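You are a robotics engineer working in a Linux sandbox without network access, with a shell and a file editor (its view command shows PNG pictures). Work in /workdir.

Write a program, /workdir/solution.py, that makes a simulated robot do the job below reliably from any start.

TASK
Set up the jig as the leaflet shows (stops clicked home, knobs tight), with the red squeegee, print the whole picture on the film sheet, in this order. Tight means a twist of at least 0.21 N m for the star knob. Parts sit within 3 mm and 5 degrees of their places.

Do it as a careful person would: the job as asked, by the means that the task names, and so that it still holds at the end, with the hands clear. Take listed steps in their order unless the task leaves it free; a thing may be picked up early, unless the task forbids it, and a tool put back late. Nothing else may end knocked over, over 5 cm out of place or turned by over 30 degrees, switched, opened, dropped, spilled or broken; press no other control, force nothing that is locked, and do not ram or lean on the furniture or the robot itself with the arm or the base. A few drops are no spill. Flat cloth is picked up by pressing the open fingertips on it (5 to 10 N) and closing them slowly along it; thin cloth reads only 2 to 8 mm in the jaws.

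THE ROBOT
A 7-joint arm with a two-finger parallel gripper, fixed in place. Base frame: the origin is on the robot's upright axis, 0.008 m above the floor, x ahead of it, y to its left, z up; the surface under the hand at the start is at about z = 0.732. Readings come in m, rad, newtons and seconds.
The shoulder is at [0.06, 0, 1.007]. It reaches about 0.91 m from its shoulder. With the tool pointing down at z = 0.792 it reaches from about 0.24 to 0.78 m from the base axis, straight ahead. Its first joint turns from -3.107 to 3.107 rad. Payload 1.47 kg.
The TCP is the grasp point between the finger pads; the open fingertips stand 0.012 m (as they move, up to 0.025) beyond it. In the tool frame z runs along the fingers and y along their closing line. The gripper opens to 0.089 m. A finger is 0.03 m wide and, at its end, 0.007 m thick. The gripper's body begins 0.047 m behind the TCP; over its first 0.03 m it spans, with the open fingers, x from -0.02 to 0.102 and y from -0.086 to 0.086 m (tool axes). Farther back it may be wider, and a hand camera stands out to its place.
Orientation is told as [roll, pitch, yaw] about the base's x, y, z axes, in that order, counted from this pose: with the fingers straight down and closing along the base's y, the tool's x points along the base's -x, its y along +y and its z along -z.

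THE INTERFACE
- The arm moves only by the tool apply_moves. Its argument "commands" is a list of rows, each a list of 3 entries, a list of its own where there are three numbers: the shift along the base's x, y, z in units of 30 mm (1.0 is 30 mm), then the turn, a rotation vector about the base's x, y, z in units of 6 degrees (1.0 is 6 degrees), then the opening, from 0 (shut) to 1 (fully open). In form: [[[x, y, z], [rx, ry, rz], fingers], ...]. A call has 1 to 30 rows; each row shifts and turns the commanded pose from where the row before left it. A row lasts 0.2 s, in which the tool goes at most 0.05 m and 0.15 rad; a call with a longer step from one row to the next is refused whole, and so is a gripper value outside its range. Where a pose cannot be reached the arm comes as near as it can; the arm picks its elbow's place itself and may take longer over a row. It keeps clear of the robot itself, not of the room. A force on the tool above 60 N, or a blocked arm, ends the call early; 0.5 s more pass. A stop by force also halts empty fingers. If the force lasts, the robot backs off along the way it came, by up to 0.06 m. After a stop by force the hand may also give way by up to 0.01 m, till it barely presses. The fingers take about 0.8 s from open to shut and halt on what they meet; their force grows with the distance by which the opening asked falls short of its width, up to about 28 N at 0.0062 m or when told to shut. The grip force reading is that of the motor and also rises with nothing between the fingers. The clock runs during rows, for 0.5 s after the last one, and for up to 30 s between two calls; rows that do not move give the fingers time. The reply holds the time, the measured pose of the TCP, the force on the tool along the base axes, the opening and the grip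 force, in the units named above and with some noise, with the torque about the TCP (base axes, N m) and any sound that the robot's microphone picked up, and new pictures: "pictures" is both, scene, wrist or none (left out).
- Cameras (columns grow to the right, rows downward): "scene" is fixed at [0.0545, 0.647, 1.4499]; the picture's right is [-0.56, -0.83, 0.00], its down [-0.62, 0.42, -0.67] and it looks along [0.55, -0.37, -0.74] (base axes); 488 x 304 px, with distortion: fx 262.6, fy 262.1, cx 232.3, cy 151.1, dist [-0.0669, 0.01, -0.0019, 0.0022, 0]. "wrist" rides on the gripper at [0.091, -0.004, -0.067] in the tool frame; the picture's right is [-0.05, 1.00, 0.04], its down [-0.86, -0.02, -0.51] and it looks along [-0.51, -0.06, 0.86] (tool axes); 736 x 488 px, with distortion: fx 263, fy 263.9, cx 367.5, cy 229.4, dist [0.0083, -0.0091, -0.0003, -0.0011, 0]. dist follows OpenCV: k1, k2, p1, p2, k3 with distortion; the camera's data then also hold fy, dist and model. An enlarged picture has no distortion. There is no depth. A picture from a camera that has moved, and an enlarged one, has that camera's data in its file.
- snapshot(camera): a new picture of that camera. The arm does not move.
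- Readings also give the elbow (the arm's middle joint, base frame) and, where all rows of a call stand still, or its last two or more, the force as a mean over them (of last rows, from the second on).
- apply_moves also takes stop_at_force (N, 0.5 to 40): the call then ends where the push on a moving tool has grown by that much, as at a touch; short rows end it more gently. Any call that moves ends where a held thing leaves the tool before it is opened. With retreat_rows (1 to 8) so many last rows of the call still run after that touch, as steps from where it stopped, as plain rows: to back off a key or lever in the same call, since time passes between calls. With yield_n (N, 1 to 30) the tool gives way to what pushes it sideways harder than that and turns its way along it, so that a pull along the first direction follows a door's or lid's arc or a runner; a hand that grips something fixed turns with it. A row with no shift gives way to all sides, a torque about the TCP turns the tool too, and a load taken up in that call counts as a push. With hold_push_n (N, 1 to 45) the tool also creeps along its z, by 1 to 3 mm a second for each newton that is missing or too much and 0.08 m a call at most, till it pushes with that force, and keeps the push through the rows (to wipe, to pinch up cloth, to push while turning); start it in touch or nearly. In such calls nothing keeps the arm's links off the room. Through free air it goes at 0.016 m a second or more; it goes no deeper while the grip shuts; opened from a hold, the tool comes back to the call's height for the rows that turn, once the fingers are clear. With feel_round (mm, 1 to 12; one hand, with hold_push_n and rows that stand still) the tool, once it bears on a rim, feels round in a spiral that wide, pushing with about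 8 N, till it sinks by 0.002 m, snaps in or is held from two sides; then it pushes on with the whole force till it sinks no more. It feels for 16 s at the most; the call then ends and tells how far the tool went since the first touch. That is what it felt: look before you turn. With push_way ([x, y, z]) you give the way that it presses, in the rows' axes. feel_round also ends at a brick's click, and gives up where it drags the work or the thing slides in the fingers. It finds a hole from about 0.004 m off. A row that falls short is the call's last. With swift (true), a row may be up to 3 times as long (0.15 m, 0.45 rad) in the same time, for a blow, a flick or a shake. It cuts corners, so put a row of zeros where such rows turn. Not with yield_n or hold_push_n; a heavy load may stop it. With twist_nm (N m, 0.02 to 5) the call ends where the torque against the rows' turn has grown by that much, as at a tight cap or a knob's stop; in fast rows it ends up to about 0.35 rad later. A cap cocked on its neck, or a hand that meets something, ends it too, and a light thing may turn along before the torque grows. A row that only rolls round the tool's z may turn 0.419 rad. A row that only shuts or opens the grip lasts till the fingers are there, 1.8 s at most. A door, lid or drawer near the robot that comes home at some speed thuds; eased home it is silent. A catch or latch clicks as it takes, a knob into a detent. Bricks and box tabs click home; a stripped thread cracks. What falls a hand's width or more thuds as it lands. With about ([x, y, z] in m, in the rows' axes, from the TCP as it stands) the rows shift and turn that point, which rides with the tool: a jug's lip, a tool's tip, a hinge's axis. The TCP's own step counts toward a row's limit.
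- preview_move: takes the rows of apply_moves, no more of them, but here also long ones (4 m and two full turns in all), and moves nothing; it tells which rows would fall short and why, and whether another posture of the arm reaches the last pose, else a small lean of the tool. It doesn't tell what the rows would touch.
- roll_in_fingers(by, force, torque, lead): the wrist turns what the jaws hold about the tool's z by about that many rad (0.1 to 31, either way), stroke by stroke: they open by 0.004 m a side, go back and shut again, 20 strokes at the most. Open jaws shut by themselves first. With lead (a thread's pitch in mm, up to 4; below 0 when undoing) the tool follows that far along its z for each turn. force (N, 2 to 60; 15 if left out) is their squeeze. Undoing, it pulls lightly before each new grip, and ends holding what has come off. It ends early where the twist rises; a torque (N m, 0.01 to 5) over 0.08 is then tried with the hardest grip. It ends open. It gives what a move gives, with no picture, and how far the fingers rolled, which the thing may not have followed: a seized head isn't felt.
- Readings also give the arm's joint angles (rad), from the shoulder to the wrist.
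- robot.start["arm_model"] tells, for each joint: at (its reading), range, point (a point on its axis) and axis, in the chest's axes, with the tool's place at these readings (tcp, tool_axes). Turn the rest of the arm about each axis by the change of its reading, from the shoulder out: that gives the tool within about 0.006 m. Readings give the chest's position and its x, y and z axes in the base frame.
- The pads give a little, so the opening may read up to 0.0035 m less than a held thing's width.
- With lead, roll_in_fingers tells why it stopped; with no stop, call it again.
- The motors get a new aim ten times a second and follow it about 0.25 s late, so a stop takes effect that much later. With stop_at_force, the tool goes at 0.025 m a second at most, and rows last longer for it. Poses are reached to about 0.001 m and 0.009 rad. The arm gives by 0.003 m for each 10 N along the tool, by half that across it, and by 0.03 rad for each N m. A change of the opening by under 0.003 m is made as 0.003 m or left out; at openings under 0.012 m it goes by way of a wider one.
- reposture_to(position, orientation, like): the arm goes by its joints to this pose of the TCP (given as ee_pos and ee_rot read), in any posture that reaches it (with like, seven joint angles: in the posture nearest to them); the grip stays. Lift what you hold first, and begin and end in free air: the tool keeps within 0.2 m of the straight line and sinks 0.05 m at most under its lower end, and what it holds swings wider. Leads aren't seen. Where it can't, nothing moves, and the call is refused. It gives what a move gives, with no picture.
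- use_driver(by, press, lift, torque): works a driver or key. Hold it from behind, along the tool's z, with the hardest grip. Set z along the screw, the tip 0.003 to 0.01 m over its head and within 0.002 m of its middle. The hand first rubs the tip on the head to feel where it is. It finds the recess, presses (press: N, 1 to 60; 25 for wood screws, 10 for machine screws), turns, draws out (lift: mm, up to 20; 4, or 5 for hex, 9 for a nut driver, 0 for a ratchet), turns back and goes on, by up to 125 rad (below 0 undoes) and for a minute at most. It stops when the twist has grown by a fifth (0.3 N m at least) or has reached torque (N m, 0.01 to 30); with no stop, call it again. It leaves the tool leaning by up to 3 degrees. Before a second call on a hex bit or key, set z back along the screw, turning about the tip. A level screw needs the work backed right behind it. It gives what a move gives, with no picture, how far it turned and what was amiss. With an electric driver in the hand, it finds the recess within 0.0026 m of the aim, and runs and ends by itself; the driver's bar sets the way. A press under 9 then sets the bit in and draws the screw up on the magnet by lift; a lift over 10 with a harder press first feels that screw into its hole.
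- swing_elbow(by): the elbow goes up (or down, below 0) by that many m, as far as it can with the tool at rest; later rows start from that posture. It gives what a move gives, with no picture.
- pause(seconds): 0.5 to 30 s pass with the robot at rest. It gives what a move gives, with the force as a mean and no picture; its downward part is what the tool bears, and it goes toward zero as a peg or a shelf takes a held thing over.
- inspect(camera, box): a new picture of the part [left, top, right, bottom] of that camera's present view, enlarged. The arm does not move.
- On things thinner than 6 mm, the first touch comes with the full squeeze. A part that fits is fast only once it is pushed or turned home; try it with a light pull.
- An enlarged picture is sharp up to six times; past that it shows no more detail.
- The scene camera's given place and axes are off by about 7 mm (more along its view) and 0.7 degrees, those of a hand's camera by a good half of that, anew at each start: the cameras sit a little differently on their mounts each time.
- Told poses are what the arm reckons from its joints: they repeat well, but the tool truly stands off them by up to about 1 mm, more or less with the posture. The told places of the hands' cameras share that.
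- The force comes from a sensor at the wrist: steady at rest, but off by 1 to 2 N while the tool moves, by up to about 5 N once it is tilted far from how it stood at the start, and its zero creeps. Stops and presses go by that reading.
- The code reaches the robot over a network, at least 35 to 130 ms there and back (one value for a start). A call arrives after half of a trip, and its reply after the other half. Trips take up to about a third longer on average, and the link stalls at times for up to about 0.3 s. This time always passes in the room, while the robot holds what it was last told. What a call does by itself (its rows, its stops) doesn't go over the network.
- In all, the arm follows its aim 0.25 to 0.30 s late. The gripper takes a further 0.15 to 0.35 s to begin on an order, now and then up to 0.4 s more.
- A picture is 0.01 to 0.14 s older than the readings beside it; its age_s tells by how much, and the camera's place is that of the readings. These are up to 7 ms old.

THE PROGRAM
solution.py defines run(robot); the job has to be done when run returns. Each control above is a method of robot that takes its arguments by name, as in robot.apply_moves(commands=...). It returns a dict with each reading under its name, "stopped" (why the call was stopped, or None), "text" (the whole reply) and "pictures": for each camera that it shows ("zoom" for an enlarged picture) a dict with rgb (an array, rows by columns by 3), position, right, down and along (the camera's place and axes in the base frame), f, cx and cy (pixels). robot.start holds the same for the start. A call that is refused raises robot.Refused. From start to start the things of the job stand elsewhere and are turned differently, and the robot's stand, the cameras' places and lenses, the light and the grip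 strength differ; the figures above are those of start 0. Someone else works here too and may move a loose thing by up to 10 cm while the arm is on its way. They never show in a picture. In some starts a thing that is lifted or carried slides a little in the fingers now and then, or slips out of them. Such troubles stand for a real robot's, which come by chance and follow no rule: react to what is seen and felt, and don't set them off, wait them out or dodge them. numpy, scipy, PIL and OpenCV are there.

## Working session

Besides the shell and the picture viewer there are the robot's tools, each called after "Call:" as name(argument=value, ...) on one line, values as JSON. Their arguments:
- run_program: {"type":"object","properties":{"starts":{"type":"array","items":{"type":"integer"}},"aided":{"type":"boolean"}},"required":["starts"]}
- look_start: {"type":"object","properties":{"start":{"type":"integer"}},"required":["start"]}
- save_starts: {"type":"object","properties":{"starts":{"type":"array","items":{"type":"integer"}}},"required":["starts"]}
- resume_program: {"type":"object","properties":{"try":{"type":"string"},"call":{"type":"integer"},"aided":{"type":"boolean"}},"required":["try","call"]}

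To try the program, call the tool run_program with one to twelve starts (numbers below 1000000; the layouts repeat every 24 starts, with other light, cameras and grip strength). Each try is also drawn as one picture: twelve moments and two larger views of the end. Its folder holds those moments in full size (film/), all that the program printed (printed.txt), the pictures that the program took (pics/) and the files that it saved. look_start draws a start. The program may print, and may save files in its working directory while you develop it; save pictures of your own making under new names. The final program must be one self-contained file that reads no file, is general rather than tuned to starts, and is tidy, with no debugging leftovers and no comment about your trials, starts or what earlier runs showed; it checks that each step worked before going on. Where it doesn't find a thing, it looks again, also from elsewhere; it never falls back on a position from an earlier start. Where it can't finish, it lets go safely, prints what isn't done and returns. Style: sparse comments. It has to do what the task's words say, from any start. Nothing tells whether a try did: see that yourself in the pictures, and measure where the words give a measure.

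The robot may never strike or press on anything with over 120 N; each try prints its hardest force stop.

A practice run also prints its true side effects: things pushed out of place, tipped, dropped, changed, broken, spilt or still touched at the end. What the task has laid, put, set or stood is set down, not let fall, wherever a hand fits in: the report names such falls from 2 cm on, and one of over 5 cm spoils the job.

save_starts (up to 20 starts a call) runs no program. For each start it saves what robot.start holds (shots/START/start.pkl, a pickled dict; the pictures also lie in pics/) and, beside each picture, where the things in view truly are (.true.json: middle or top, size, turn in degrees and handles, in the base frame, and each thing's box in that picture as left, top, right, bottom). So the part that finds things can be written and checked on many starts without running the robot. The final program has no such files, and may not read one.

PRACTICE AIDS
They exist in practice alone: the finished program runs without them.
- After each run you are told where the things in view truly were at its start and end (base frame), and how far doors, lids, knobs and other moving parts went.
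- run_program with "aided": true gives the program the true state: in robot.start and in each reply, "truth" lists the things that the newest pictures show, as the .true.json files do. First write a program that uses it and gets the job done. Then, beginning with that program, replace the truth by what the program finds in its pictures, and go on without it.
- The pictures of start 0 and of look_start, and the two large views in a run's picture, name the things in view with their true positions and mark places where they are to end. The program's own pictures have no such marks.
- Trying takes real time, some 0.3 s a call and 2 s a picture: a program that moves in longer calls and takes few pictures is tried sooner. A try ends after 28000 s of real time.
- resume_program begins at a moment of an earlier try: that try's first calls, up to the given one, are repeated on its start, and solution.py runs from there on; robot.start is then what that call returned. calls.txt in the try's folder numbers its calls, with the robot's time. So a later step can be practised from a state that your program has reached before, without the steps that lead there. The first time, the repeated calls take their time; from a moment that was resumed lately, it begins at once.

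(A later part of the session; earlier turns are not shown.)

View /workdir/v/a.png

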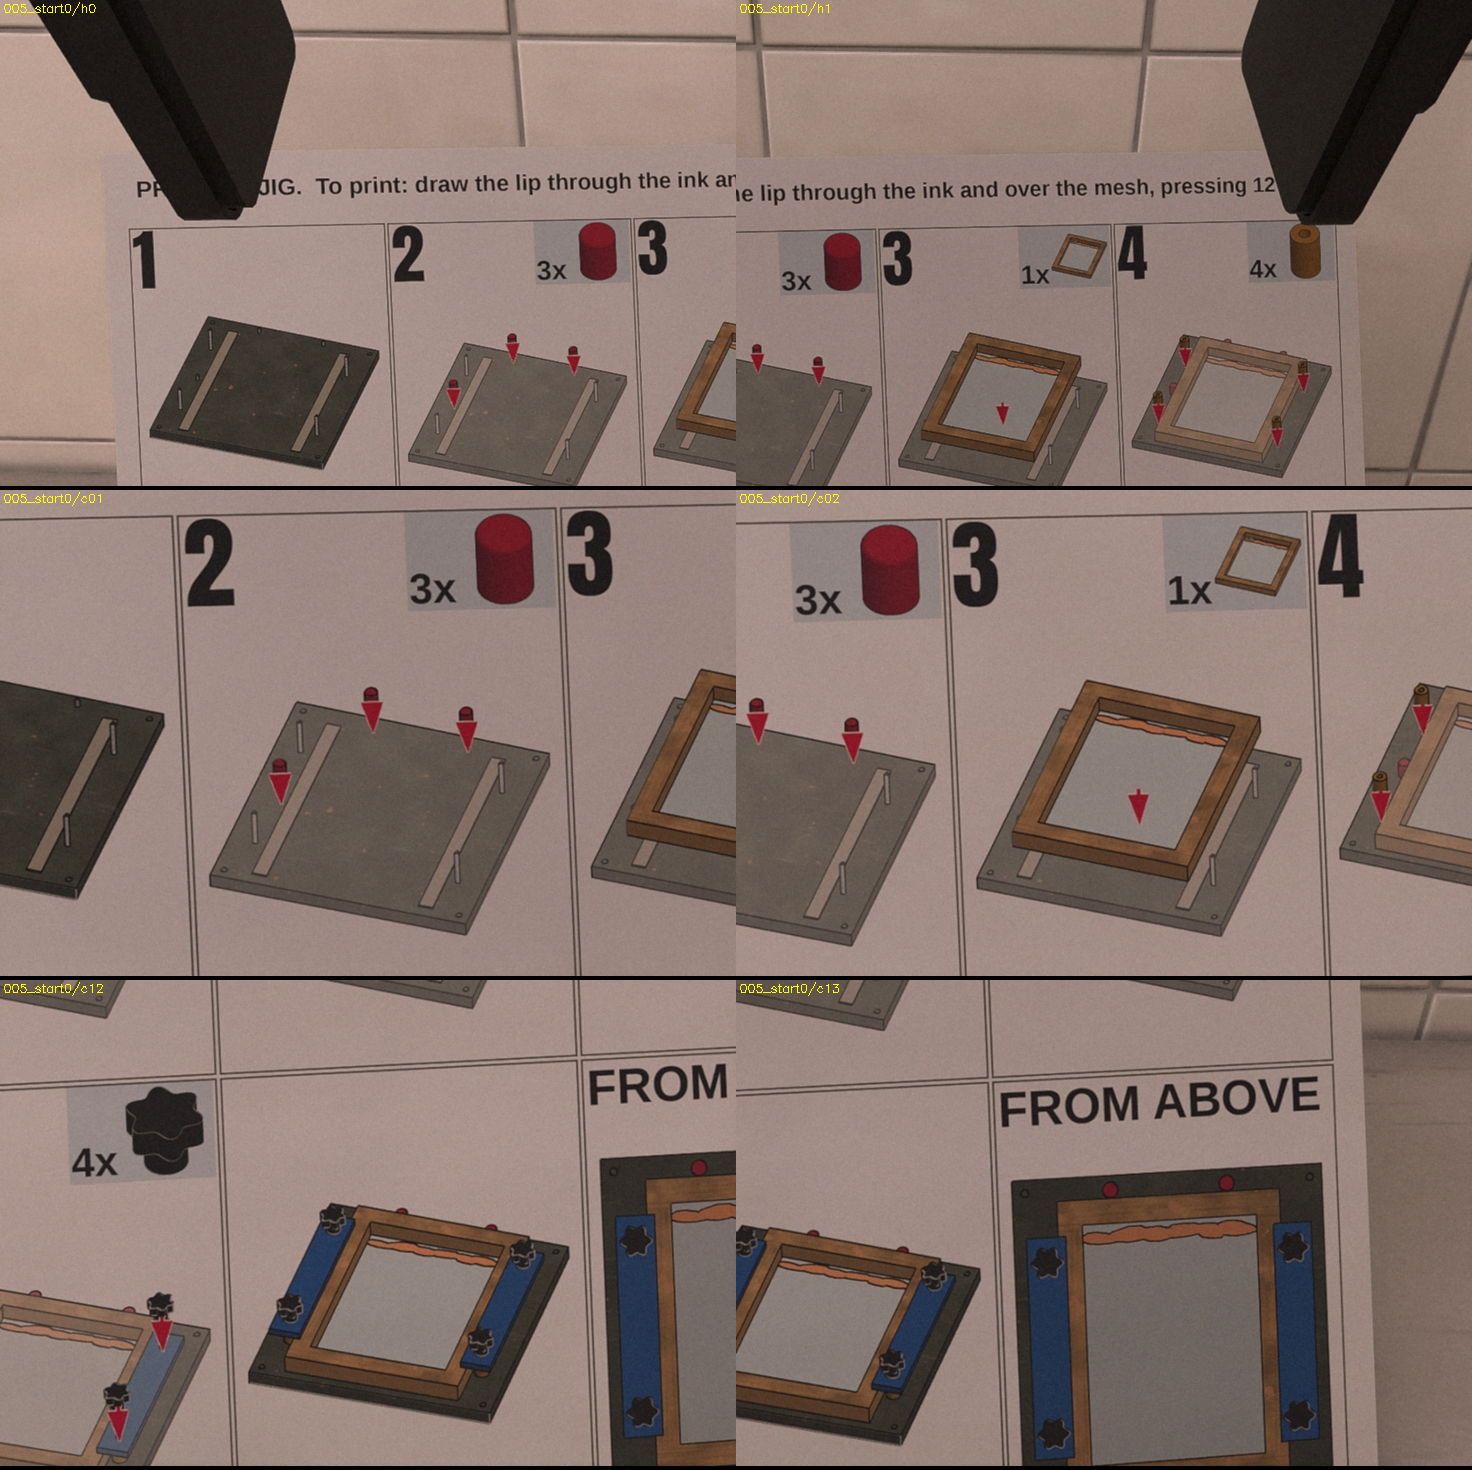

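View /workdir/v/b.png

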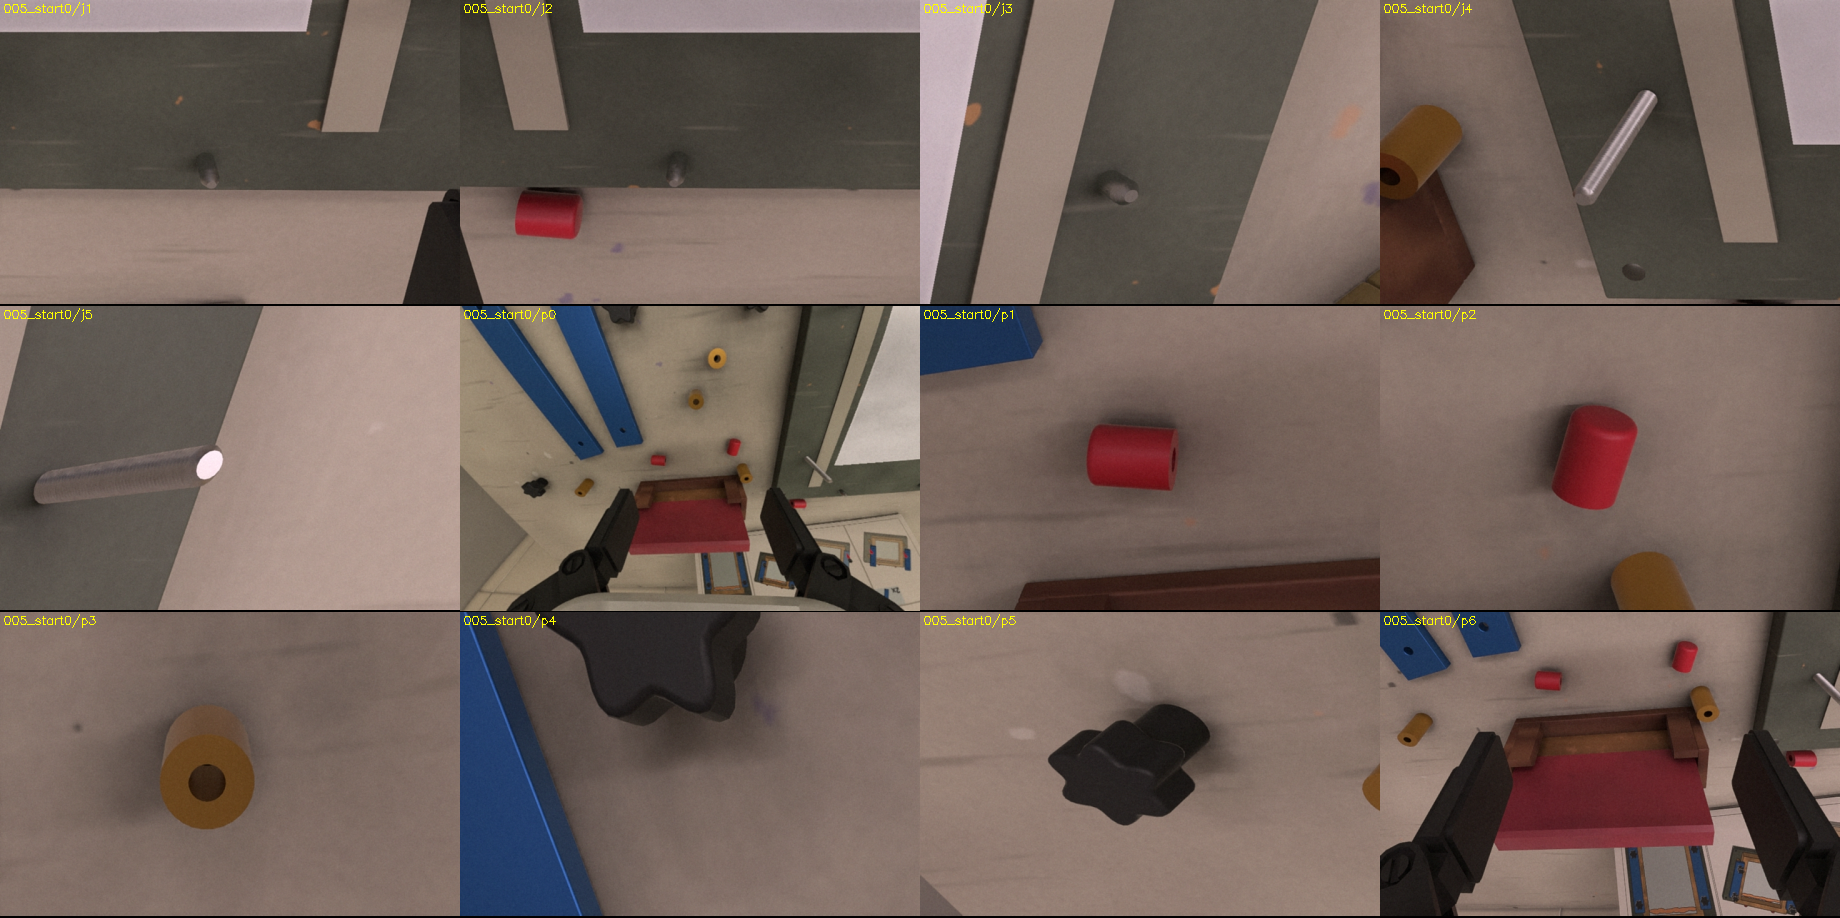

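```bash
cd /workdir; cat > dev/dist.py <<'E'
import pickle, numpy as np, cv2, json
im=np.full((1000,1500,3),255,np.uint8)
def px(q): return (int(750-q[1]*1000),int(520-q[0]*1000*1)) 
col={'brass spacer':(0,180,220),'register stop':(0,0,255),'star knob':(0,0,0),'clamp bar':(255,0,0),'red squeegee':(128,0,200),'teal printing screen':(150,150,0),'leaflet':(0,200,0),'film sheet':(99,99,99)}
for s in range(24):
    d=pickle.load(open(f'shots/{s}/start.pkl','rb'))
    th={}
    for cam in ('scene','wrist'):
        for t in json.load(open(f'shots/{s}/pics/000_{cam}.true.json'))['things']:
            th[(t['name'],tuple(t['centre']))]=t
    f=[t for t in th.values() if t['name']=='film sheet'][0]
    c=np.array(f['own_corners']); e=c[2]+c[3]-c[0]-c[1]; a=np.arctan2(e[1],e[0]); J=np.array(f['centre'])
    R=np.array([[np.cos(a),-np.sin(a)],[np.sin(a),np.cos(a)]])
    loc=lambda p:R.T@(np.array(p[:2])-J[:2])
    out=[]
    for t in th.values():
        q=loc(t['centre']); cv2.circle(im,px(q),4,col.get(t['name'],(0,255,0)),-1)
        r=np.hypot(t['centre'][0]-0.06,t['centre'][1])
        if t['name']=='clamp bar':
            y=np.radians(t['yaw'])-a; v=np.array([-np.sin(y),np.cos(y)])*0.11; cv2.line(im,px(q-v),px(q+v),(255,200,200),1)
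        if t['name'] in('red squeegee','leaflet','teal printing screen'): out.append(f"{t['name'][:4]} {np.round(q,3)} {(t['yaw']-np.degrees(a)+180)%360-180:.0f} r{r:.2f}")
        elif r>0.70 or r<0.25: out.append(f"{t['name'][-6:]} r{r:.3f}")
        if t['name'] in('brass spacer','star knob','clamp bar') and t['tilt']!=0 or t['name']=='register stop' and t['tilt']!=90: out.append('TILT '+t['name'])
    print(s,J,f'{np.degrees(a):.0f}','sh',np.round(loc([0.06,0]),2),'; '.join(out))
cv2.rectangle(im,px((0.17,0.155)),px((-0.17,-0.155)),(0,100,0),1)
cv2.imwrite('v/a.png',im[:800])
E
python3 dev/dist.py
```

```text
0 [0.492 0.141 0.75 ] 4 sh [-0.44 -0.11] teal [0.02  0.376] 52 r0.67; r knob r0.718; red  [ 0.152 -0.3  ] -90 r0.62
1 [0.569 0.126 0.768] 2 sh [-0.51 -0.11] teal [0.004 0.418] -5 r0.74; mp bar r0.732; mp bar r0.711; red  [ 0.153 -0.3  ] -90 r0.69
2 [ 0.436 -0.065  0.757] -5 sh [-0.38  0.03] teal [0.066 0.411] 44 r0.59; spacer r0.761; r knob r0.752; red  [ 0.152 -0.3  ] -90 r0.63
3 [0.324 0.386 0.754] 45 sh [-0.46 -0.08] teal [0.043 0.331] 75 r0.65; r knob r0.705; red  [ 0.153 -0.3  ] -90 r0.65; leaf [ 0.389 -0.029] -94 r0.85
4 [0.311 0.435 0.752] 50 sh [-0.49 -0.09] teal [0.056 0.36 ] -119 r0.71; spacer r0.704; spacer r0.747; r knob r0.744; red  [ 0.153 -0.3  ] -90 r0.68
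5 [0.301 0.423 0.75 ] 51 sh [-0.48 -0.08] teal [0.068 0.428] 177 r0.75; r stop r0.721; red  [ 0.153 -0.3  ] -90 r0.67
6 [0.392 0.037 0.757] -3 sh [-0.33 -0.05] teal [0.064 0.358] 95 r0.57; spacer r0.190; red  [ 0.153 -0.301] -90 r0.54
7 [0.37  0.372 0.75 ] 46 sh [-0.48 -0.04] teal [0.113 0.349] 72 r0.71; spacer r0.734; mp bar r0.733; r knob r0.801; red  [ 0.153 -0.3  ] -90 r0.69
8 [0.391 0.343 0.767] 45 sh [-0.48 -0.  ] teal [0.022 0.35 ] -55 r0.61; r stop r0.744; r knob r0.712; r knob r0.741; red  [ 0.152 -0.3  ] -90 r0.70
9 [ 0.399 -0.081  0.768] -5 sh [-0.34  0.05] teal [0.043 0.421] -160 r0.53; r knob r0.738; red  [ 0.154 -0.299] -90 r0.61
10 [0.33  0.412 0.758] 39 sh [-0.47 -0.15] teal [0.113 0.388] -133 r0.79; spacer r0.740; red  [ 0.152 -0.3  ] -90 r0.64
11 [0.303 0.379 0.755] 46 sh [-0.44 -0.09] teal [0.074 0.339] -65 r0.67; red  [ 0.152 -0.3  ] -90 r0.63
12 [0.444 0.127 0.764] 4 sh [-0.39 -0.1 ] teal [-0.021  0.345] -89 r0.58; red  [ 0.153 -0.301] -90 r0.58
13 [0.42  0.019 0.753] -4 sh [-0.36 -0.05] teal [0.017 0.37 ] -156 r0.56; red  [ 0.154 -0.3  ] -90 r0.57
14 [0.427 0.127 0.766] 0 sh [-0.37 -0.13] teal [0.048 0.39 ] -11 r0.66; r knob r0.224; red  [ 0.152 -0.301] -90 r0.55
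15 [0.457 0.067 0.754] 6 sh [-0.4  -0.03] teal [0.014 0.366] -79 r0.57; spacer r0.707; spacer r0.704; r knob r0.777; red  [ 0.154 -0.3  ] -90 r0.62
16 [0.47  0.266 0.759] 3 sh [-0.42 -0.25] teal [0.008 0.323] -72 r0.71; red  [ 0.153 -0.3  ] -90 r0.58
17 [0.303 0.367 0.761] 48 sh [-0.44 -0.06] teal [0.104 0.322] 84 r0.66; red  [ 0.153 -0.3  ] -90 r0.64
18 [0.275 0.418 0.749] 49 sh [-0.46 -0.11] teal [0.099 0.363] 104 r0.73; red  [ 0.153 -0.3  ] -90 r0.64
19 [0.408 0.313 0.756] 40 sh [-0.47 -0.02] teal [0.078 0.39 ] 97 r0.68; mp bar r0.766; r stop r0.745; r knob r0.763; red  [ 0.153 -0.299] -90 r0.68
20 [ 0.466 -0.019  0.762] 3 sh [-0.4   0.04] teal [0.026 0.356] 148 r0.53; r knob r0.703; red  [ 0.153 -0.3  ] -90 r0.65
21 [0.324 0.391 0.758] 43 sh [-0.46 -0.1 ] teal [0.034 0.371] 133 r0.68; spacer r0.739; r stop r0.713; red  [ 0.152 -0.3  ] -90 r0.64
22 [0.39  0.409 0.754] 45 sh [-0.52 -0.05] teal [0.046 0.398] -150 r0.73; red  [ 0.153 -0.3  ] -90 r0.72
23 [0.346 0.319 0.75 ] 42 sh [-0.43 -0.05] teal [0.017 0.377] -50 r0.61; spacer r0.707; red  [ 0.153 -0.3  ] -90 r0.63
```

View /workdir/v/a.png

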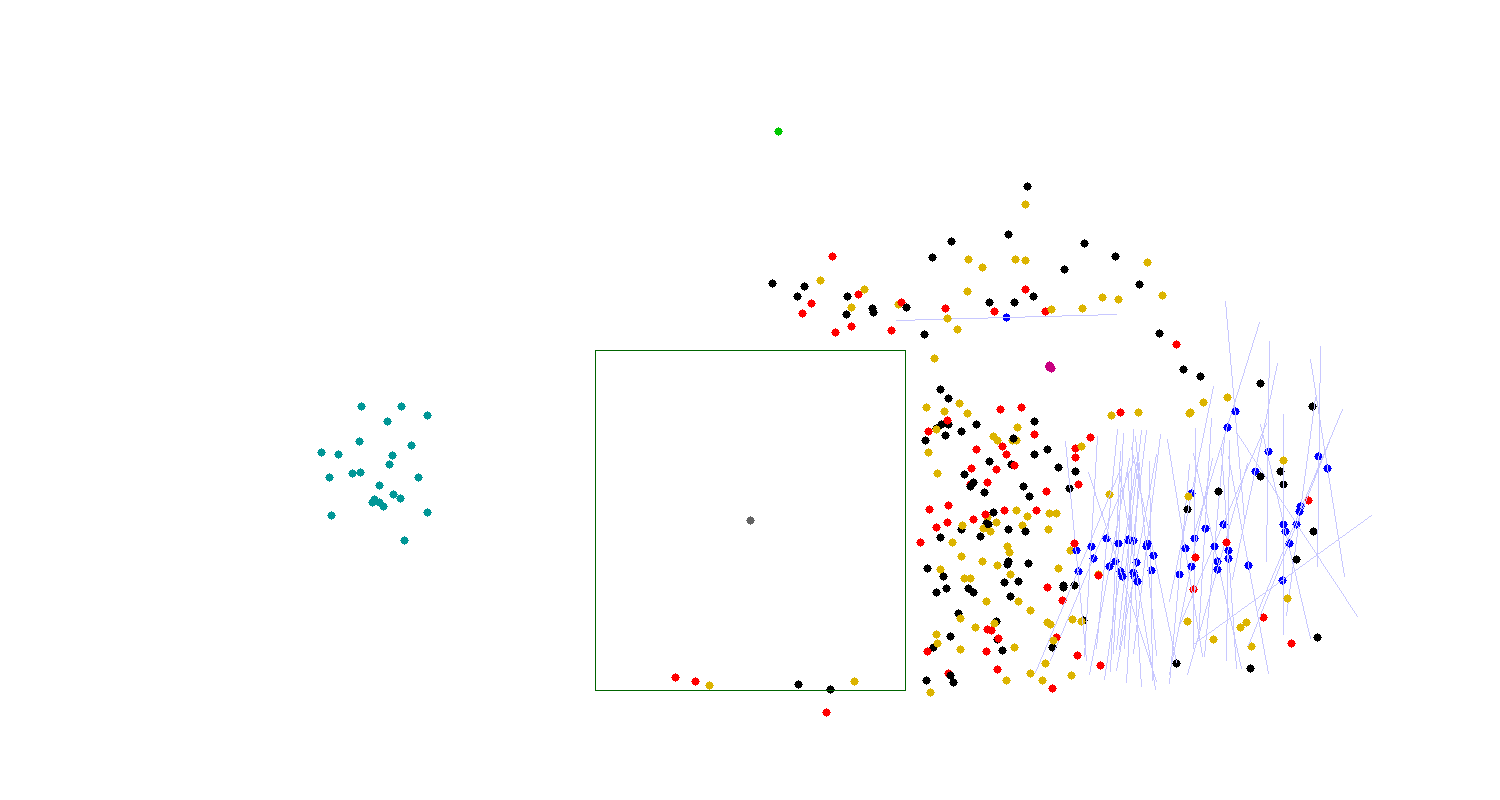

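Call:
save_starts(starts=[24,48,25,49,1010,5003])

```text
shots/24: start.pkl, pics/000_scene.true.json, pics/000_wrist.true.json
shots/48: start.pkl, pics/000_scene.true.json, pics/000_wrist.true.json
shots/25: start.pkl, pics/000_scene.true.json, pics/000_wrist.true.json
shots/49: start.pkl, pics/000_scene.true.json, pics/000_wrist.true.json
shots/1010: start.pkl, pics/000_scene.true.json, pics/000_wrist.true.json
shots/5003: start.pkl, pics/000_scene.true.json, pics/000_wrist.true.json
```

```bash
cd /workdir; cat > /tmp/a.py <<'E'
import pickle, numpy as np, json
for s in (0,24,48,1,25,49,2,1010,11,5003):
    d=pickle.load(open(f'shots/{s}/start.pkl','rb'))
    th={}
    for cam in ('scene','wrist'):
        for t in json.load(open(f'shots/{s}/pics/000_{cam}.true.json'))['things']:
            th[(t['name'],tuple(t['centre']))]=t
    w=d['pictures']['wrist']
    print('==',s,d['ee_pos'],w['f'],w['rgb'].shape,d['pictures']['scene']['position'],d['joint angles'])
    seen=set()
    for k in sorted(th):
        t=th[k]
        if t['name'] not in seen or 'stop' in t['name']: print('   ',t['name'][-6:],t['centre'],t.get('size'),t.get('yaw'),t.get('tilt'),end=';')
        seen.add(t['name'])
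    print()
E
python3 /tmp/a.py
```

```text
== 0 [0.4094, -0.1928, 1.0387] 263.0 (488, 736, 3) [0.0545 0.647  1.4499] [-0.672, -0.274, 0.148, 2.114, 0.042, 1.299, 2.601]
    spacer [0.466, -0.109, 0.746] [0.018, 0.018, 0.027] -10.0 0;    mp bar [0.465, -0.247, 0.737] [0.04, 0.22, 0.009] -82.0 0;     sheet [0.492, 0.141, 0.75] None None None;    ueegee [0.667, -0.146, 0.789] [0.15, 0.098, 0.022] -86.0 90;    r stop [0.58, -0.079, 0.74] [0.016, 0.016, 0.021] 170.0 90;    r stop [0.601, -0.192, 0.74] [0.016, 0.016, 0.021] -80.0 90;    r knob [0.392, -0.115, 0.745] [0.033, 0.029, 0.026] 98.0 0;    screen [0.483, 0.517, 0.745] [0.23, 0.29, 0.025] 56.0 0;
== 24 [0.4462, 0.2931, 1.0256] 274.6 (488, 736, 3) [ 0.0556 -0.6475  1.4506] [0.593, 0.023, 0.056, 1.847, -0.002, 1.272, -2.491]
    spacer [0.466, -0.109, 0.746] [0.018, 0.018, 0.027] -10.0 0;    mp bar [0.465, -0.247, 0.737] [0.04, 0.22, 0.009] -82.0 0;     sheet [0.492, 0.142, 0.75] None None None;    ueegee [0.667, -0.146, 0.789] [0.15, 0.098, 0.022] -86.0 90;    r stop [0.58, -0.078, 0.74] [0.016, 0.016, 0.021] 170.0 90;    r stop [0.601, -0.192, 0.74] [0.016, 0.016, 0.021] -80.0 90;    r knob [0.392, -0.115, 0.745] [0.033, 0.029, 0.026] 98.0 0;    screen [0.483, 0.517, 0.745] [0.23, 0.29, 0.025] 56.0 0;
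== 48 [0.3481, -0.3038, 1.0216] 315.6 (488, 736, 3) [0.0542 0.647  1.4497] [-0.813, -0.199, 0.002, 2.096, 0.0, 1.244, 2.33]
    spacer [0.466, -0.109, 0.746] [0.018, 0.018, 0.027] -10.0 0;    mp bar [0.465, -0.247, 0.737] [0.04, 0.22, 0.009] -82.0 0;     sheet [0.492, 0.141, 0.75] None None None;    ueegee [0.667, -0.146, 0.789] [0.15, 0.098, 0.022] -86.0 90;    r stop [0.58, -0.079, 0.74] [0.016, 0.016, 0.021] 170.0 90;    r stop [0.601, -0.192, 0.74] [0.016, 0.016, 0.021] -80.0 90;    r stop [0.698, 0.045, 0.74] [0.016, 0.016, 0.021] 89.0 90;    r knob [0.392, -0.115, 0.745] [0.033, 0.029, 0.026] 98.0 0;    screen [0.483, 0.517, 0.745] [0.23, 0.29, 0.025] 56.0 0;
== 1 [0.3957, -0.3368, 1.0823] 283.4 (488, 736, 3) [ 0.0525 -0.6428  1.3105] [-0.78, -0.01, -0.009, 1.723, 0.002, 1.429, 2.353]
    spacer [0.482, -0.368, 0.763] [0.018, 0.018, 0.027] -81.0 0;    mp bar [0.681, -0.347, 0.754] [0.04, 0.22, 0.009] 75.0 0;     sheet [0.569, 0.126, 0.768] None None None;    ueegee [0.734, -0.168, 0.807] [0.15, 0.098, 0.022] -88.0 90;    r stop [0.447, -0.116, 0.758] [0.016, 0.016, 0.021] -34.0 90;    r stop [0.589, -0.128, 0.758] [0.016, 0.016, 0.021] 38.0 90;    r stop [0.63, -0.118, 0.758] [0.016, 0.016, 0.021] 166.0 90;    r knob [0.454, -0.181, 0.763] [0.033, 0.029, 0.026] -128.0 0;    screen [0.556, 0.544, 0.762] [0.23, 0.29, 0.025] -3.0 0;
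== 25 [0.3997, -0.1769, 1.0772] 219.4 (488, 736, 3) [0.0538 0.6436 1.3102] [-0.668, -0.33, 0.157, 2.054, 0.049, 1.414, 2.613]
    spacer [0.483, -0.368, 0.763] [0.018, 0.018, 0.027] -81.0 0;    mp bar [0.681, -0.346, 0.754] [0.04, 0.22, 0.009] 75.0 0;     sheet [0.569, 0.126, 0.768] None None None;    ueegee [0.734, -0.168, 0.807] [0.15, 0.098, 0.022] -88.0 90;    r stop [0.447, -0.116, 0.758] [0.016, 0.016, 0.021] -34.0 90;    r stop [0.589, -0.128, 0.758] [0.016, 0.016, 0.021] 38.0 90;    r stop [0.63, -0.117, 0.758] [0.016, 0.016, 0.021] 166.0 90;    r knob [0.454, -0.181, 0.763] [0.033, 0.029, 0.026] -128.0 0;    screen [0.555, 0.544, 0.762] [0.23, 0.29, 0.025] -3.0 0;
== 49 [0.4493, -0.1099, 1.0475] 276.3 (488, 736, 3) [ 0.0531 -0.6445  1.3083] [-0.749, -0.279, 0.414, 2.072, 0.115, 1.328, 2.765]
    spacer [0.482, -0.368, 0.763] [0.018, 0.018, 0.027] -81.0 0;    mp bar [0.681, -0.347, 0.754] [0.04, 0.22, 0.009] 75.0 0;     sheet [0.569, 0.126, 0.768] None None None;    ueegee [0.734, -0.168, 0.807] [0.15, 0.098, 0.022] -88.0 90;    r stop [0.447, -0.116, 0.758] [0.016, 0.016, 0.021] -34.0 90;    r stop [0.589, -0.128, 0.758] [0.016, 0.016, 0.021] 38.0 90;    r stop [0.63, -0.118, 0.758] [0.016, 0.016, 0.021] 166.0 90;    r knob [0.454, -0.181, 0.763] [0.033, 0.029, 0.026] -128.0 0;    screen [0.556, 0.544, 0.762] [0.23, 0.29, 0.025] -3.0 0;
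== 2 [0.2393, -0.2687, 1.0622] 244.2 (488, 736, 3) [ 0.3972 -0.4973  1.4544] [-0.956, -0.531, -0.019, 2.26, -0.01, 1.414, 2.168]
    spacer [0.381, -0.273, 0.752] [0.018, 0.018, 0.027] 173.0 0;    mp bar [0.33, -0.59, 0.743] [0.04, 0.22, 0.009] -149.0 0;     sheet [0.436, -0.065, 0.757] None None None;    ueegee [0.562, -0.377, 0.795] [0.15, 0.098, 0.022] -95.0 90;    r stop [0.343, -0.356, 0.746] [0.016, 0.016, 0.021] -103.0 90;    r stop [0.452, -0.288, 0.746] [0.016, 0.016, 0.021] 80.0 90;    r stop [0.63, -0.278, 0.746] [0.016, 0.016, 0.021] -53.0 90;    r knob [0.293, -0.237, 0.751] [0.033, 0.029, 0.026] -121.0 0;    screen [0.537, 0.339, 0.751] [0.23, 0.29, 0.025] 39.0 0;
== 1010 [0.3974, 0.1116, 1.0763] 301.4 (488, 736, 3) [0.0502 0.6442 1.2958] [1.41, -0.668, -0.771, 2.108, -0.449, 1.552, -2.374]
    spacer [0.381, -0.272, 0.752] [0.018, 0.018, 0.027] 173.0 0;    mp bar [0.331, -0.59, 0.743] [0.04, 0.22, 0.009] -149.0 0;     sheet [0.436, -0.065, 0.757] None None None;    ueegee [0.562, -0.377, 0.795] [0.15, 0.098, 0.022] -95.0 90;    r stop [0.343, -0.356, 0.746] [0.016, 0.016, 0.021] -103.0 90;    r stop [0.452, -0.287, 0.746] [0.016, 0.016, 0.021] 80.0 90;    r stop [0.63, -0.277, 0.746] [0.016, 0.016, 0.021] -53.0 90;    r knob [0.294, -0.237, 0.751] [0.033, 0.029, 0.026] -121.0 0;    screen [0.537, 0.339, 0.751] [0.23, 0.29, 0.025] 39.0 0;
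== 11 [0.2154, 0.3998, 1.0817] 342.4 (488, 736, 3) [0.223  0.647  1.4536] [1.162, -0.169, 0.033, 1.894, 0.007, 1.417, -1.948]
    spacer [0.427, 0.044, 0.75] [0.018, 0.018, 0.027] -89.0 0;    mp bar [0.57, 0.074, 0.741] [0.04, 0.22, 0.009] -32.0 0;     sheet [0.303, 0.379, 0.755] None None None;    ueegee [0.625, 0.281, 0.794] [0.15, 0.098, 0.022] -44.0 90;    r stop [0.34, 0.131, 0.745] [0.016, 0.016, 0.021] -114.0 90;    r stop [0.495, 0.455, 0.745] [0.016, 0.016, 0.021] -59.0 90;    r knob [0.395, 0.11, 0.75] [0.033, 0.029, 0.026] 22.0 0;    screen [0.11, 0.667, 0.749] [0.23, 0.29, 0.025] -19.0 0;
== 5003 [0.2098, 0.3599, 1.0905] 237.4 (488, 736, 3) [0.3984 0.647  1.4533] [1.145, -0.298, 0.026, 1.991, 0.007, 1.447, -1.972]
    spacer [0.427, 0.043, 0.75] [0.018, 0.018, 0.027] -89.0 0;    mp bar [0.57, 0.074, 0.741] [0.04, 0.22, 0.009] -32.0 0;     sheet [0.303, 0.379, 0.755] None None None;    ueegee [0.625, 0.281, 0.794] [0.15, 0.098, 0.022] -44.0 90;    r stop [0.34, 0.131, 0.745] [0.016, 0.016, 0.021] -114.0 90;    r stop [0.495, 0.455, 0.745] [0.016, 0.016, 0.021] -59.0 90;    r stop [0.677, -0.009, 0.745] [0.016, 0.016, 0.021] 95.0 90;    r knob [0.395, 0.11, 0.75] [0.033, 0.029, 0.026] 22.0 0;    screen [0.111, 0.667, 0.749] [0.23, 0.29, 0.025] -19.0 0;
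```

```bash
cd /workdir; mkdir -p src; cat > src/a_core.py <<'E'
"""Sets up the screen printing jig and prints the picture on the film sheet."""
import itertools

import cv2
import numpy as np
from scipy import ndimage
from scipy.optimize import least_squares
from scipy.spatial.transform import Rotation

MM = 0.001
UP = np.array([0.0, 0.0, 1.0])
TOOL_DOWN = np.diag([-1.0, 1.0, -1.0])
OPEN = 0.0888


class Failed(Exception):
    """A step did not work; it may be tried again."""


def vec(*v):
    return np.array(v, float)


def unit(v):
    return v / np.maximum(np.linalg.norm(v, axis=-1, keepdims=True), 1e-12)


def norm(v):
    return float(np.linalg.norm(v))


def wrap(a, period=2 * np.pi):
    return (a + period / 2) % period - period / 2


def turn(v):
    return Rotation.from_rotvec(v).as_matrix()


def turn_of(R):
    return Rotation.from_matrix(R).as_rotvec()


def rz(a):
    return turn([0, 0, a])


def heading(v):
    return float(np.arctan2(v[1], v[0]))


def level(a):
    return vec(np.cos(a), np.sin(a), 0)


def tool_axes(yaw, lean=0.0):
    """Fingers down, the camera looking toward yaw; a positive lean swings the hand away from its camera side."""
    return rz(yaw) @ turn([0, lean, 0]) @ TOOL_DOWN


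def tip_reach(width):
    """How far the fingertips stand beyond the TCP at this opening."""
    return np.sqrt(0.055 ** 2 - (width / 2 - 0.0089) ** 2) - 0.030


class Pose:
    def __init__(self, p=(0, 0, 0), R=None):
        self.p = np.array(p, float)
        self.R = np.eye(3) if R is None else np.array(R, float)

    def __call__(self, points):
        return np.asarray(points, float) @ self.R.T + self.p

    def __mul__(self, other):
        return Pose(self(other.p), self.R @ other.R)

    def local(self, points):
        return (np.asarray(points, float) - self.p) @ self.R

    def inv(self):
        return Pose(-self.p @ self.R, self.R.T)

    def shifted(self, d):
        return Pose(self.p + d, self.R)

    def raised(self, h):
        return self.shifted(h * UP)

    @property
    def yaw(self):
        return heading(self.R[:, 0])


class Kinematics:
    def __init__(self, start):
        model = start["arm_model"]
        chest = Pose(start["chest position"], np.array(start["chest axes"]).T)
        self.at = np.array(model["at"])
        self.range = np.array(model["range"])
        self.points = chest(model["point"])
        self.axes = unit(np.array(model["axis"]) @ chest.R.T)
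        self.tool = chest * Pose(model["tcp"], np.array(model["tool_axes"]).T)
        self.shoulder = self.points[1]

    def forward(self, q):
        turns = Rotation.from_rotvec(self.axes * (q - self.at)[:, None]).as_matrix()
        R, t = np.eye(3), np.zeros(3)
        points, axes = np.empty((7, 3)), np.empty((7, 3))
        for i in range(7):
            points[i], axes[i] = R @ self.points[i] + t, R @ self.axes[i]
            R = R @ turns[i]
            t = points[i] - R @ self.points[i]
        return Pose(t, R) * self.tool, points, axes

    def bearing(self, p):
        return heading(p - self.shoulder)

    def radius(self, p):
        return norm((p - self.shoulder)[:2])

    def solve(self, pose, margin=0.12):
        """Joint angles with the elbow up that reach the pose with room to spare, or None."""
        bearing = self.bearing(pose.p - 0.247 * pose.R[:, 2])
        q = vec(bearing, 0.2, 0, 1.7, 0, 1.2, wrap(bearing - split(pose.R)[0] + np.pi))
        free = [0, 1, 3, 4, 5, 6]
        for _ in range(25):
            tool, points, axes = self.forward(q)
            error = np.r_[pose.p - tool.p, 0.3 * turn_of(pose.R @ tool.R.T)]
            if norm(error) < 1e-4:
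                break
            J = np.c_[np.cross(axes, tool.p - points), 0.3 * axes].T[:, free]
            step = np.linalg.solve(J.T @ J + 1e-5 * np.eye(6), J.T @ error)
            q[free] += step * min(1.0, 0.5 / np.abs(step).max())
        else:
            return None
        q[6] = wrap(q[6])
        inside = np.all(q > self.range[:, 0] + margin) and np.all(q < self.range[:, 1] - margin)
        return q if inside else None


def split(R):
    """Tool axes as a yaw and the level rotation vector that then leans the tool."""
    axis = np.cross(-UP, R[:, 2])
    lean = unit(axis) * np.arctan2(norm(axis), -R[2, 2])
    return heading((turn(-lean) @ R @ TOOL_DOWN)[:, 0]), lean
E
cat > /tmp/a.py <<'E'
exec(open('src/a_core.py').read())
import pickle,time
d=pickle.load(open('shots/0/start.pkl','rb'))
K=Kinematics(d)
t,P,A=K.forward(np.zeros(7)); print(t.p,t.R.round(3)); print(P.round(4)); print(A.round(3))
t,P,A=K.forward(np.array([-2.107, -0.728, 1.99, 1.471, 0.602, 1.817, 2.986])); print(t.p,split(t.R))
t0=time.time()
for lean in (-1.1,-0.8,-0.5,-0.3,-0.15,0,0.3,0.5,0.8,1.1):
    rs=[r for r in np.arange(0.05,1.0,0.005) if K.solve(Pose([0.06+r,0,0.765],tool_axes(np.pi,lean))) is not None]
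    print(lean,rs[0].round(3),rs[-1].round(3),K.solve(Pose([0.06+rs[0],0,0.765],tool_axes(np.pi,lean))).round(2),K.solve(Pose([0.06+rs[-1],0,0.765],tool_axes(np.pi,lean))).round(2))
print(time.time()-t0)
E
python3 /tmp/a.py
```

```text
[-4.10928216e-02 -9.40612832e-05  1.88933835e+00] [[-1. -0.  0.]
 [ 0. -1.  0.]
 [ 0.  0.  1.]]
[[ 5.9900e-02 -1.0000e-04  1.0071e+00]
 [ 5.9900e-02 -1.0000e-04  1.0071e+00]
 [ 5.9900e-02 -1.0000e-04  1.3001e+00]
 [ 1.1240e-01 -1.0000e-04  1.3001e+00]
 [ 3.4900e-02 -1.0000e-04  1.6425e+00]
 [ 3.4900e-02 -1.0000e-04  1.6425e+00]
 [-4.1100e-02 -1.0000e-04  1.7395e+00]]
[[ 0.  0.  1.]
 [ 0.  1.  0.]
 [-0. -0.  1.]
 [ 0.  1.  0.]
 [ 0. -0.  1.]
 [ 0.  1.  0.]
 [ 0.  0.  1.]]
[0.5208384  0.14047707 0.94939772] (0.002928508720782875, array([ 0.00085812,  0.44754065, -0.        ]))
-1.1 0.05 0.46 [0.   0.25 0.   2.79 0.   1.2  0.  ] [0.   1.46 0.   0.45 0.   2.33 0.  ]
-0.8 0.05 0.52 [ 0.   -0.13  0.    3.02  0.    1.05  0.  ] [0.   1.29 0.   0.63 0.   2.02 0.  ]
-0.5 0.12 0.595 [ 0.   -0.29  0.    3.03  0.    0.9   0.  ] [ 0.    1.29  0.    0.56 -0.    1.79  0.  ]
-0.3 0.17 0.645 [ 0.   -0.32  0.    3.03  0.    0.73  0.  ] [ 0.    1.26  0.    0.6  -0.    1.58  0.  ]
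-0.15 0.21 0.685 [ 0.   -0.3   0.    3.03  0.    0.57  0.  ] [ 0.    1.29  0.    0.55 -0.    1.45  0.  ]
0 0.25 0.72 [ 0.   -0.25  0.    3.02 -0.    0.37  0.  ] [ 0.    1.26  0.    0.64 -0.    1.25  0.  ]
0.3 0.315 0.79 [ 0.   -0.06  0.    3.03  0.   -0.13 -0.  ] [ 0.    1.32  0.    0.61 -0.    0.91  0.  ]
0.5 0.345 0.83 [ 0.    0.14  0.    3.03  0.   -0.53 -0.  ] [ 0.    1.44  0.    0.5  -0.    0.71  0.  ]
0.8 0.345 0.865 [ 0.    0.59  0.    3.04  0.   -1.29  0.  ] [ 0.    1.51  0.    0.54 -0.    0.29  0.  ]
1.1 0.44 0.87 [ 0.    0.88  0.    2.69  0.   -1.54  0.  ] [ 0.    1.62  0.    0.56  0.   -0.14 -0.  ]
3.473832607269287
```

```bash
cd /workdir; cat > src/b_arm.py <<'E'
class Arm:
    def __init__(self, robot):
        self.robot = robot
        self.kin = Kinematics(robot.start)
        self.heard = []
        self.read(robot.start)
        self.aim = self.pose
        self.opening = OPEN

    def read(self, reply):
        self.reply = reply
        self.pose = Pose(reply["ee_pos"], Rotation.from_euler("xyz", reply["ee_rot"]).as_matrix() @ TOOL_DOWN)
        self.width = reply["grip_width"]
        self.force = np.array(reply["force"])
        self.torque = np.array(reply["ft_torque"])
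        self.joints = np.array(reply["joint angles"])
        self.heard += [line for line in reply["text"].splitlines() if "click" in line]
        return reply

    def row(self, a, b):
        return [((b.p - a.p) / 0.03).tolist(), (np.degrees(turn_of(b.R @ a.R.T)) / 6).tolist(),
                float(np.clip(self.opening / OPEN, 0, 1))]

    def follow(self, path, rest=0, **options):
        """Runs through the poses, one a row. Returns why the arm stopped early, or None."""
        path = list(path) + [path[-1]] * rest
        for i in range(0, len(path), 30):
            part = path[i:i + 30]
            rows = [self.row(a, b) for a, b in zip([self.aim] + part, part)]
            self.read(self.robot.apply_moves(commands=rows, **options))
            self.aim = part[-1]
            if self.reply["stopped"]:
                self.aim = self.pose
                return self.reply["stopped"]
        return None

    @staticmethod
    def line(a, b, step=0.04, swing=0.13):
        spin = turn_of(b.R @ a.R.T)
        n = int(max(norm(b.p - a.p) / step, norm(spin) / swing)) + 1
        return [Pose(a.p + s * (b.p - a.p), turn(s * spin) @ a.R) for s in np.arange(1, n + 1) / n]

    def arc(self, a, b, step=0.04, swing=0.13):
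        """A way round the shoulder on which the last joint stays within its range."""
        def polar(pose):
            yaw, lean = split(pose.R)
            wrist = self.kin.bearing(pose.p - 0.247 * pose.R[:, 2])
            roll = wrap(wrist - yaw + np.pi)
            q = self.kin.solve(pose, 0.0)
            if q is not None:
                roll = q[6] + wrap(roll - q[6])
            return np.r_[self.kin.bearing(pose.p), self.kin.radius(pose.p), pose.p[2], wrist - roll + np.pi, lean]

        def pose_at(s):
            v = u + s * (w - u)
            p = self.kin.shoulder + v[1] * level(v[0])
            return Pose([p[0], p[1], v[2]], turn(v[4:]) @ rz(v[3]) @ TOOL_DOWN)

        u, w = polar(a), polar(b)
        d = w - u
        length = norm([d[0] * max(u[1], w[1]), d[1], d[2]])
        n = int(max(length / step, (abs(d[3]) + norm(d[4:])) / swing)) + 1
        return [pose_at(s) for s in np.arange(1, n + 1) / n]

    def move(self, goal, step=0.04, swing=0.13, rest=0, **options):
        return self.follow(self.line(self.aim, goal, step, swing), rest, **options)
E
cat > dev/dbg.py <<'E'
import pickle, time
def save_pic(name, pic, arm, **kw):
    pickle.dump(dict(pic, p=arm.pose.p, R=arm.pose.R, width=arm.width, q=arm.joints, **kw), open(name + '.pkl', 'wb'))
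    cv2.imwrite(name + '.png', pic['rgb'][:, :, ::-1])
def true_jig(truth):
    f = [t for t in truth if t['name'] == 'film sheet'][0]
    c = np.array(f['own_corners']); e = c[2] + c[3] - c[0] - c[1]
    return Pose(c.mean(0), rz(heading(e)))
def qproj(pic,P):
    d=np.asarray(P)-pic['position']; z=d@pic['along']
    return np.stack([pic['cx']+pic['f']*(d@pic['right'])/z,pic['cy']+pic['f']*(d@pic['down'])/z],-1)
def qsnap(arm,name,**kw):
    d=arm.robot.snapshot(camera='wrist'); pic=d['pictures']['wrist']; save_pic(name,pic,arm,truth=d.get('truth'),**kw); return pic
def qzoom(arm,name,pic,P,w=122):
    u,v=qproj(pic,P); h=w*2/3
    u=np.clip(u,w/2,735-w/2); v=np.clip(v,h/2,487-h/2)
    box=[int(x) for x in (u-w/2,v-h/2,u+w/2,v+h/2)]
    z=arm.robot.inspect(camera='wrist',box=box)['pictures']['zoom']; save_pic(name,z,arm,box=box); return z
E
cat src/a_core.py src/b_arm.py dev/dbg.py > solution.py; cat >> solution.py <<'E'
def run(robot):
    a=Arm(robot); J=true_jig(robot.start['truth'])
    def go(p,yaw,lean=0):
        g=Pose(J(p),tool_axes(J.yaw+yaw,lean))
        s=a.follow(a.arc(a.aim,g))
        e=lambda:(np.round((a.pose.p-g.p)*1000,1),np.round(turn_of(a.pose.R@g.R.T)*1000))
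        print('go',s,a.joints,*e(),end=' | ')
        a.follow([a.aim],1); print(*e(),end=' | ')
        for k in range(2):
            a.aim=a.pose; a.follow([g],1); print(*e(),end=' | ')
        print()
    go([0.1,-0.03,0.33],0.45,-0.6)
    pic=qsnap(a,'l0')
    qzoom(a,'l1',pic,J([0.389,-0.029,0.105]),pic['f']*1.15)
    for i,y in enumerate((0.5,np.pi/2,np.pi,-np.pi/2,-0.5)):
        go([0,0,0.2],y); qsnap(a,f'c{i}')
    go([0,0,0.2],np.pi,0.4); pic=qsnap(a,f'c5'); qzoom(a,'c6',pic,J.p,600)
    go([0.0,-0.3,0.22],np.pi,0.4); qsnap(a,f'p0')
    go([0.0,0.36,0.22],np.pi,0.4); qsnap(a,f's0')
E
```

```text
(no output)
```

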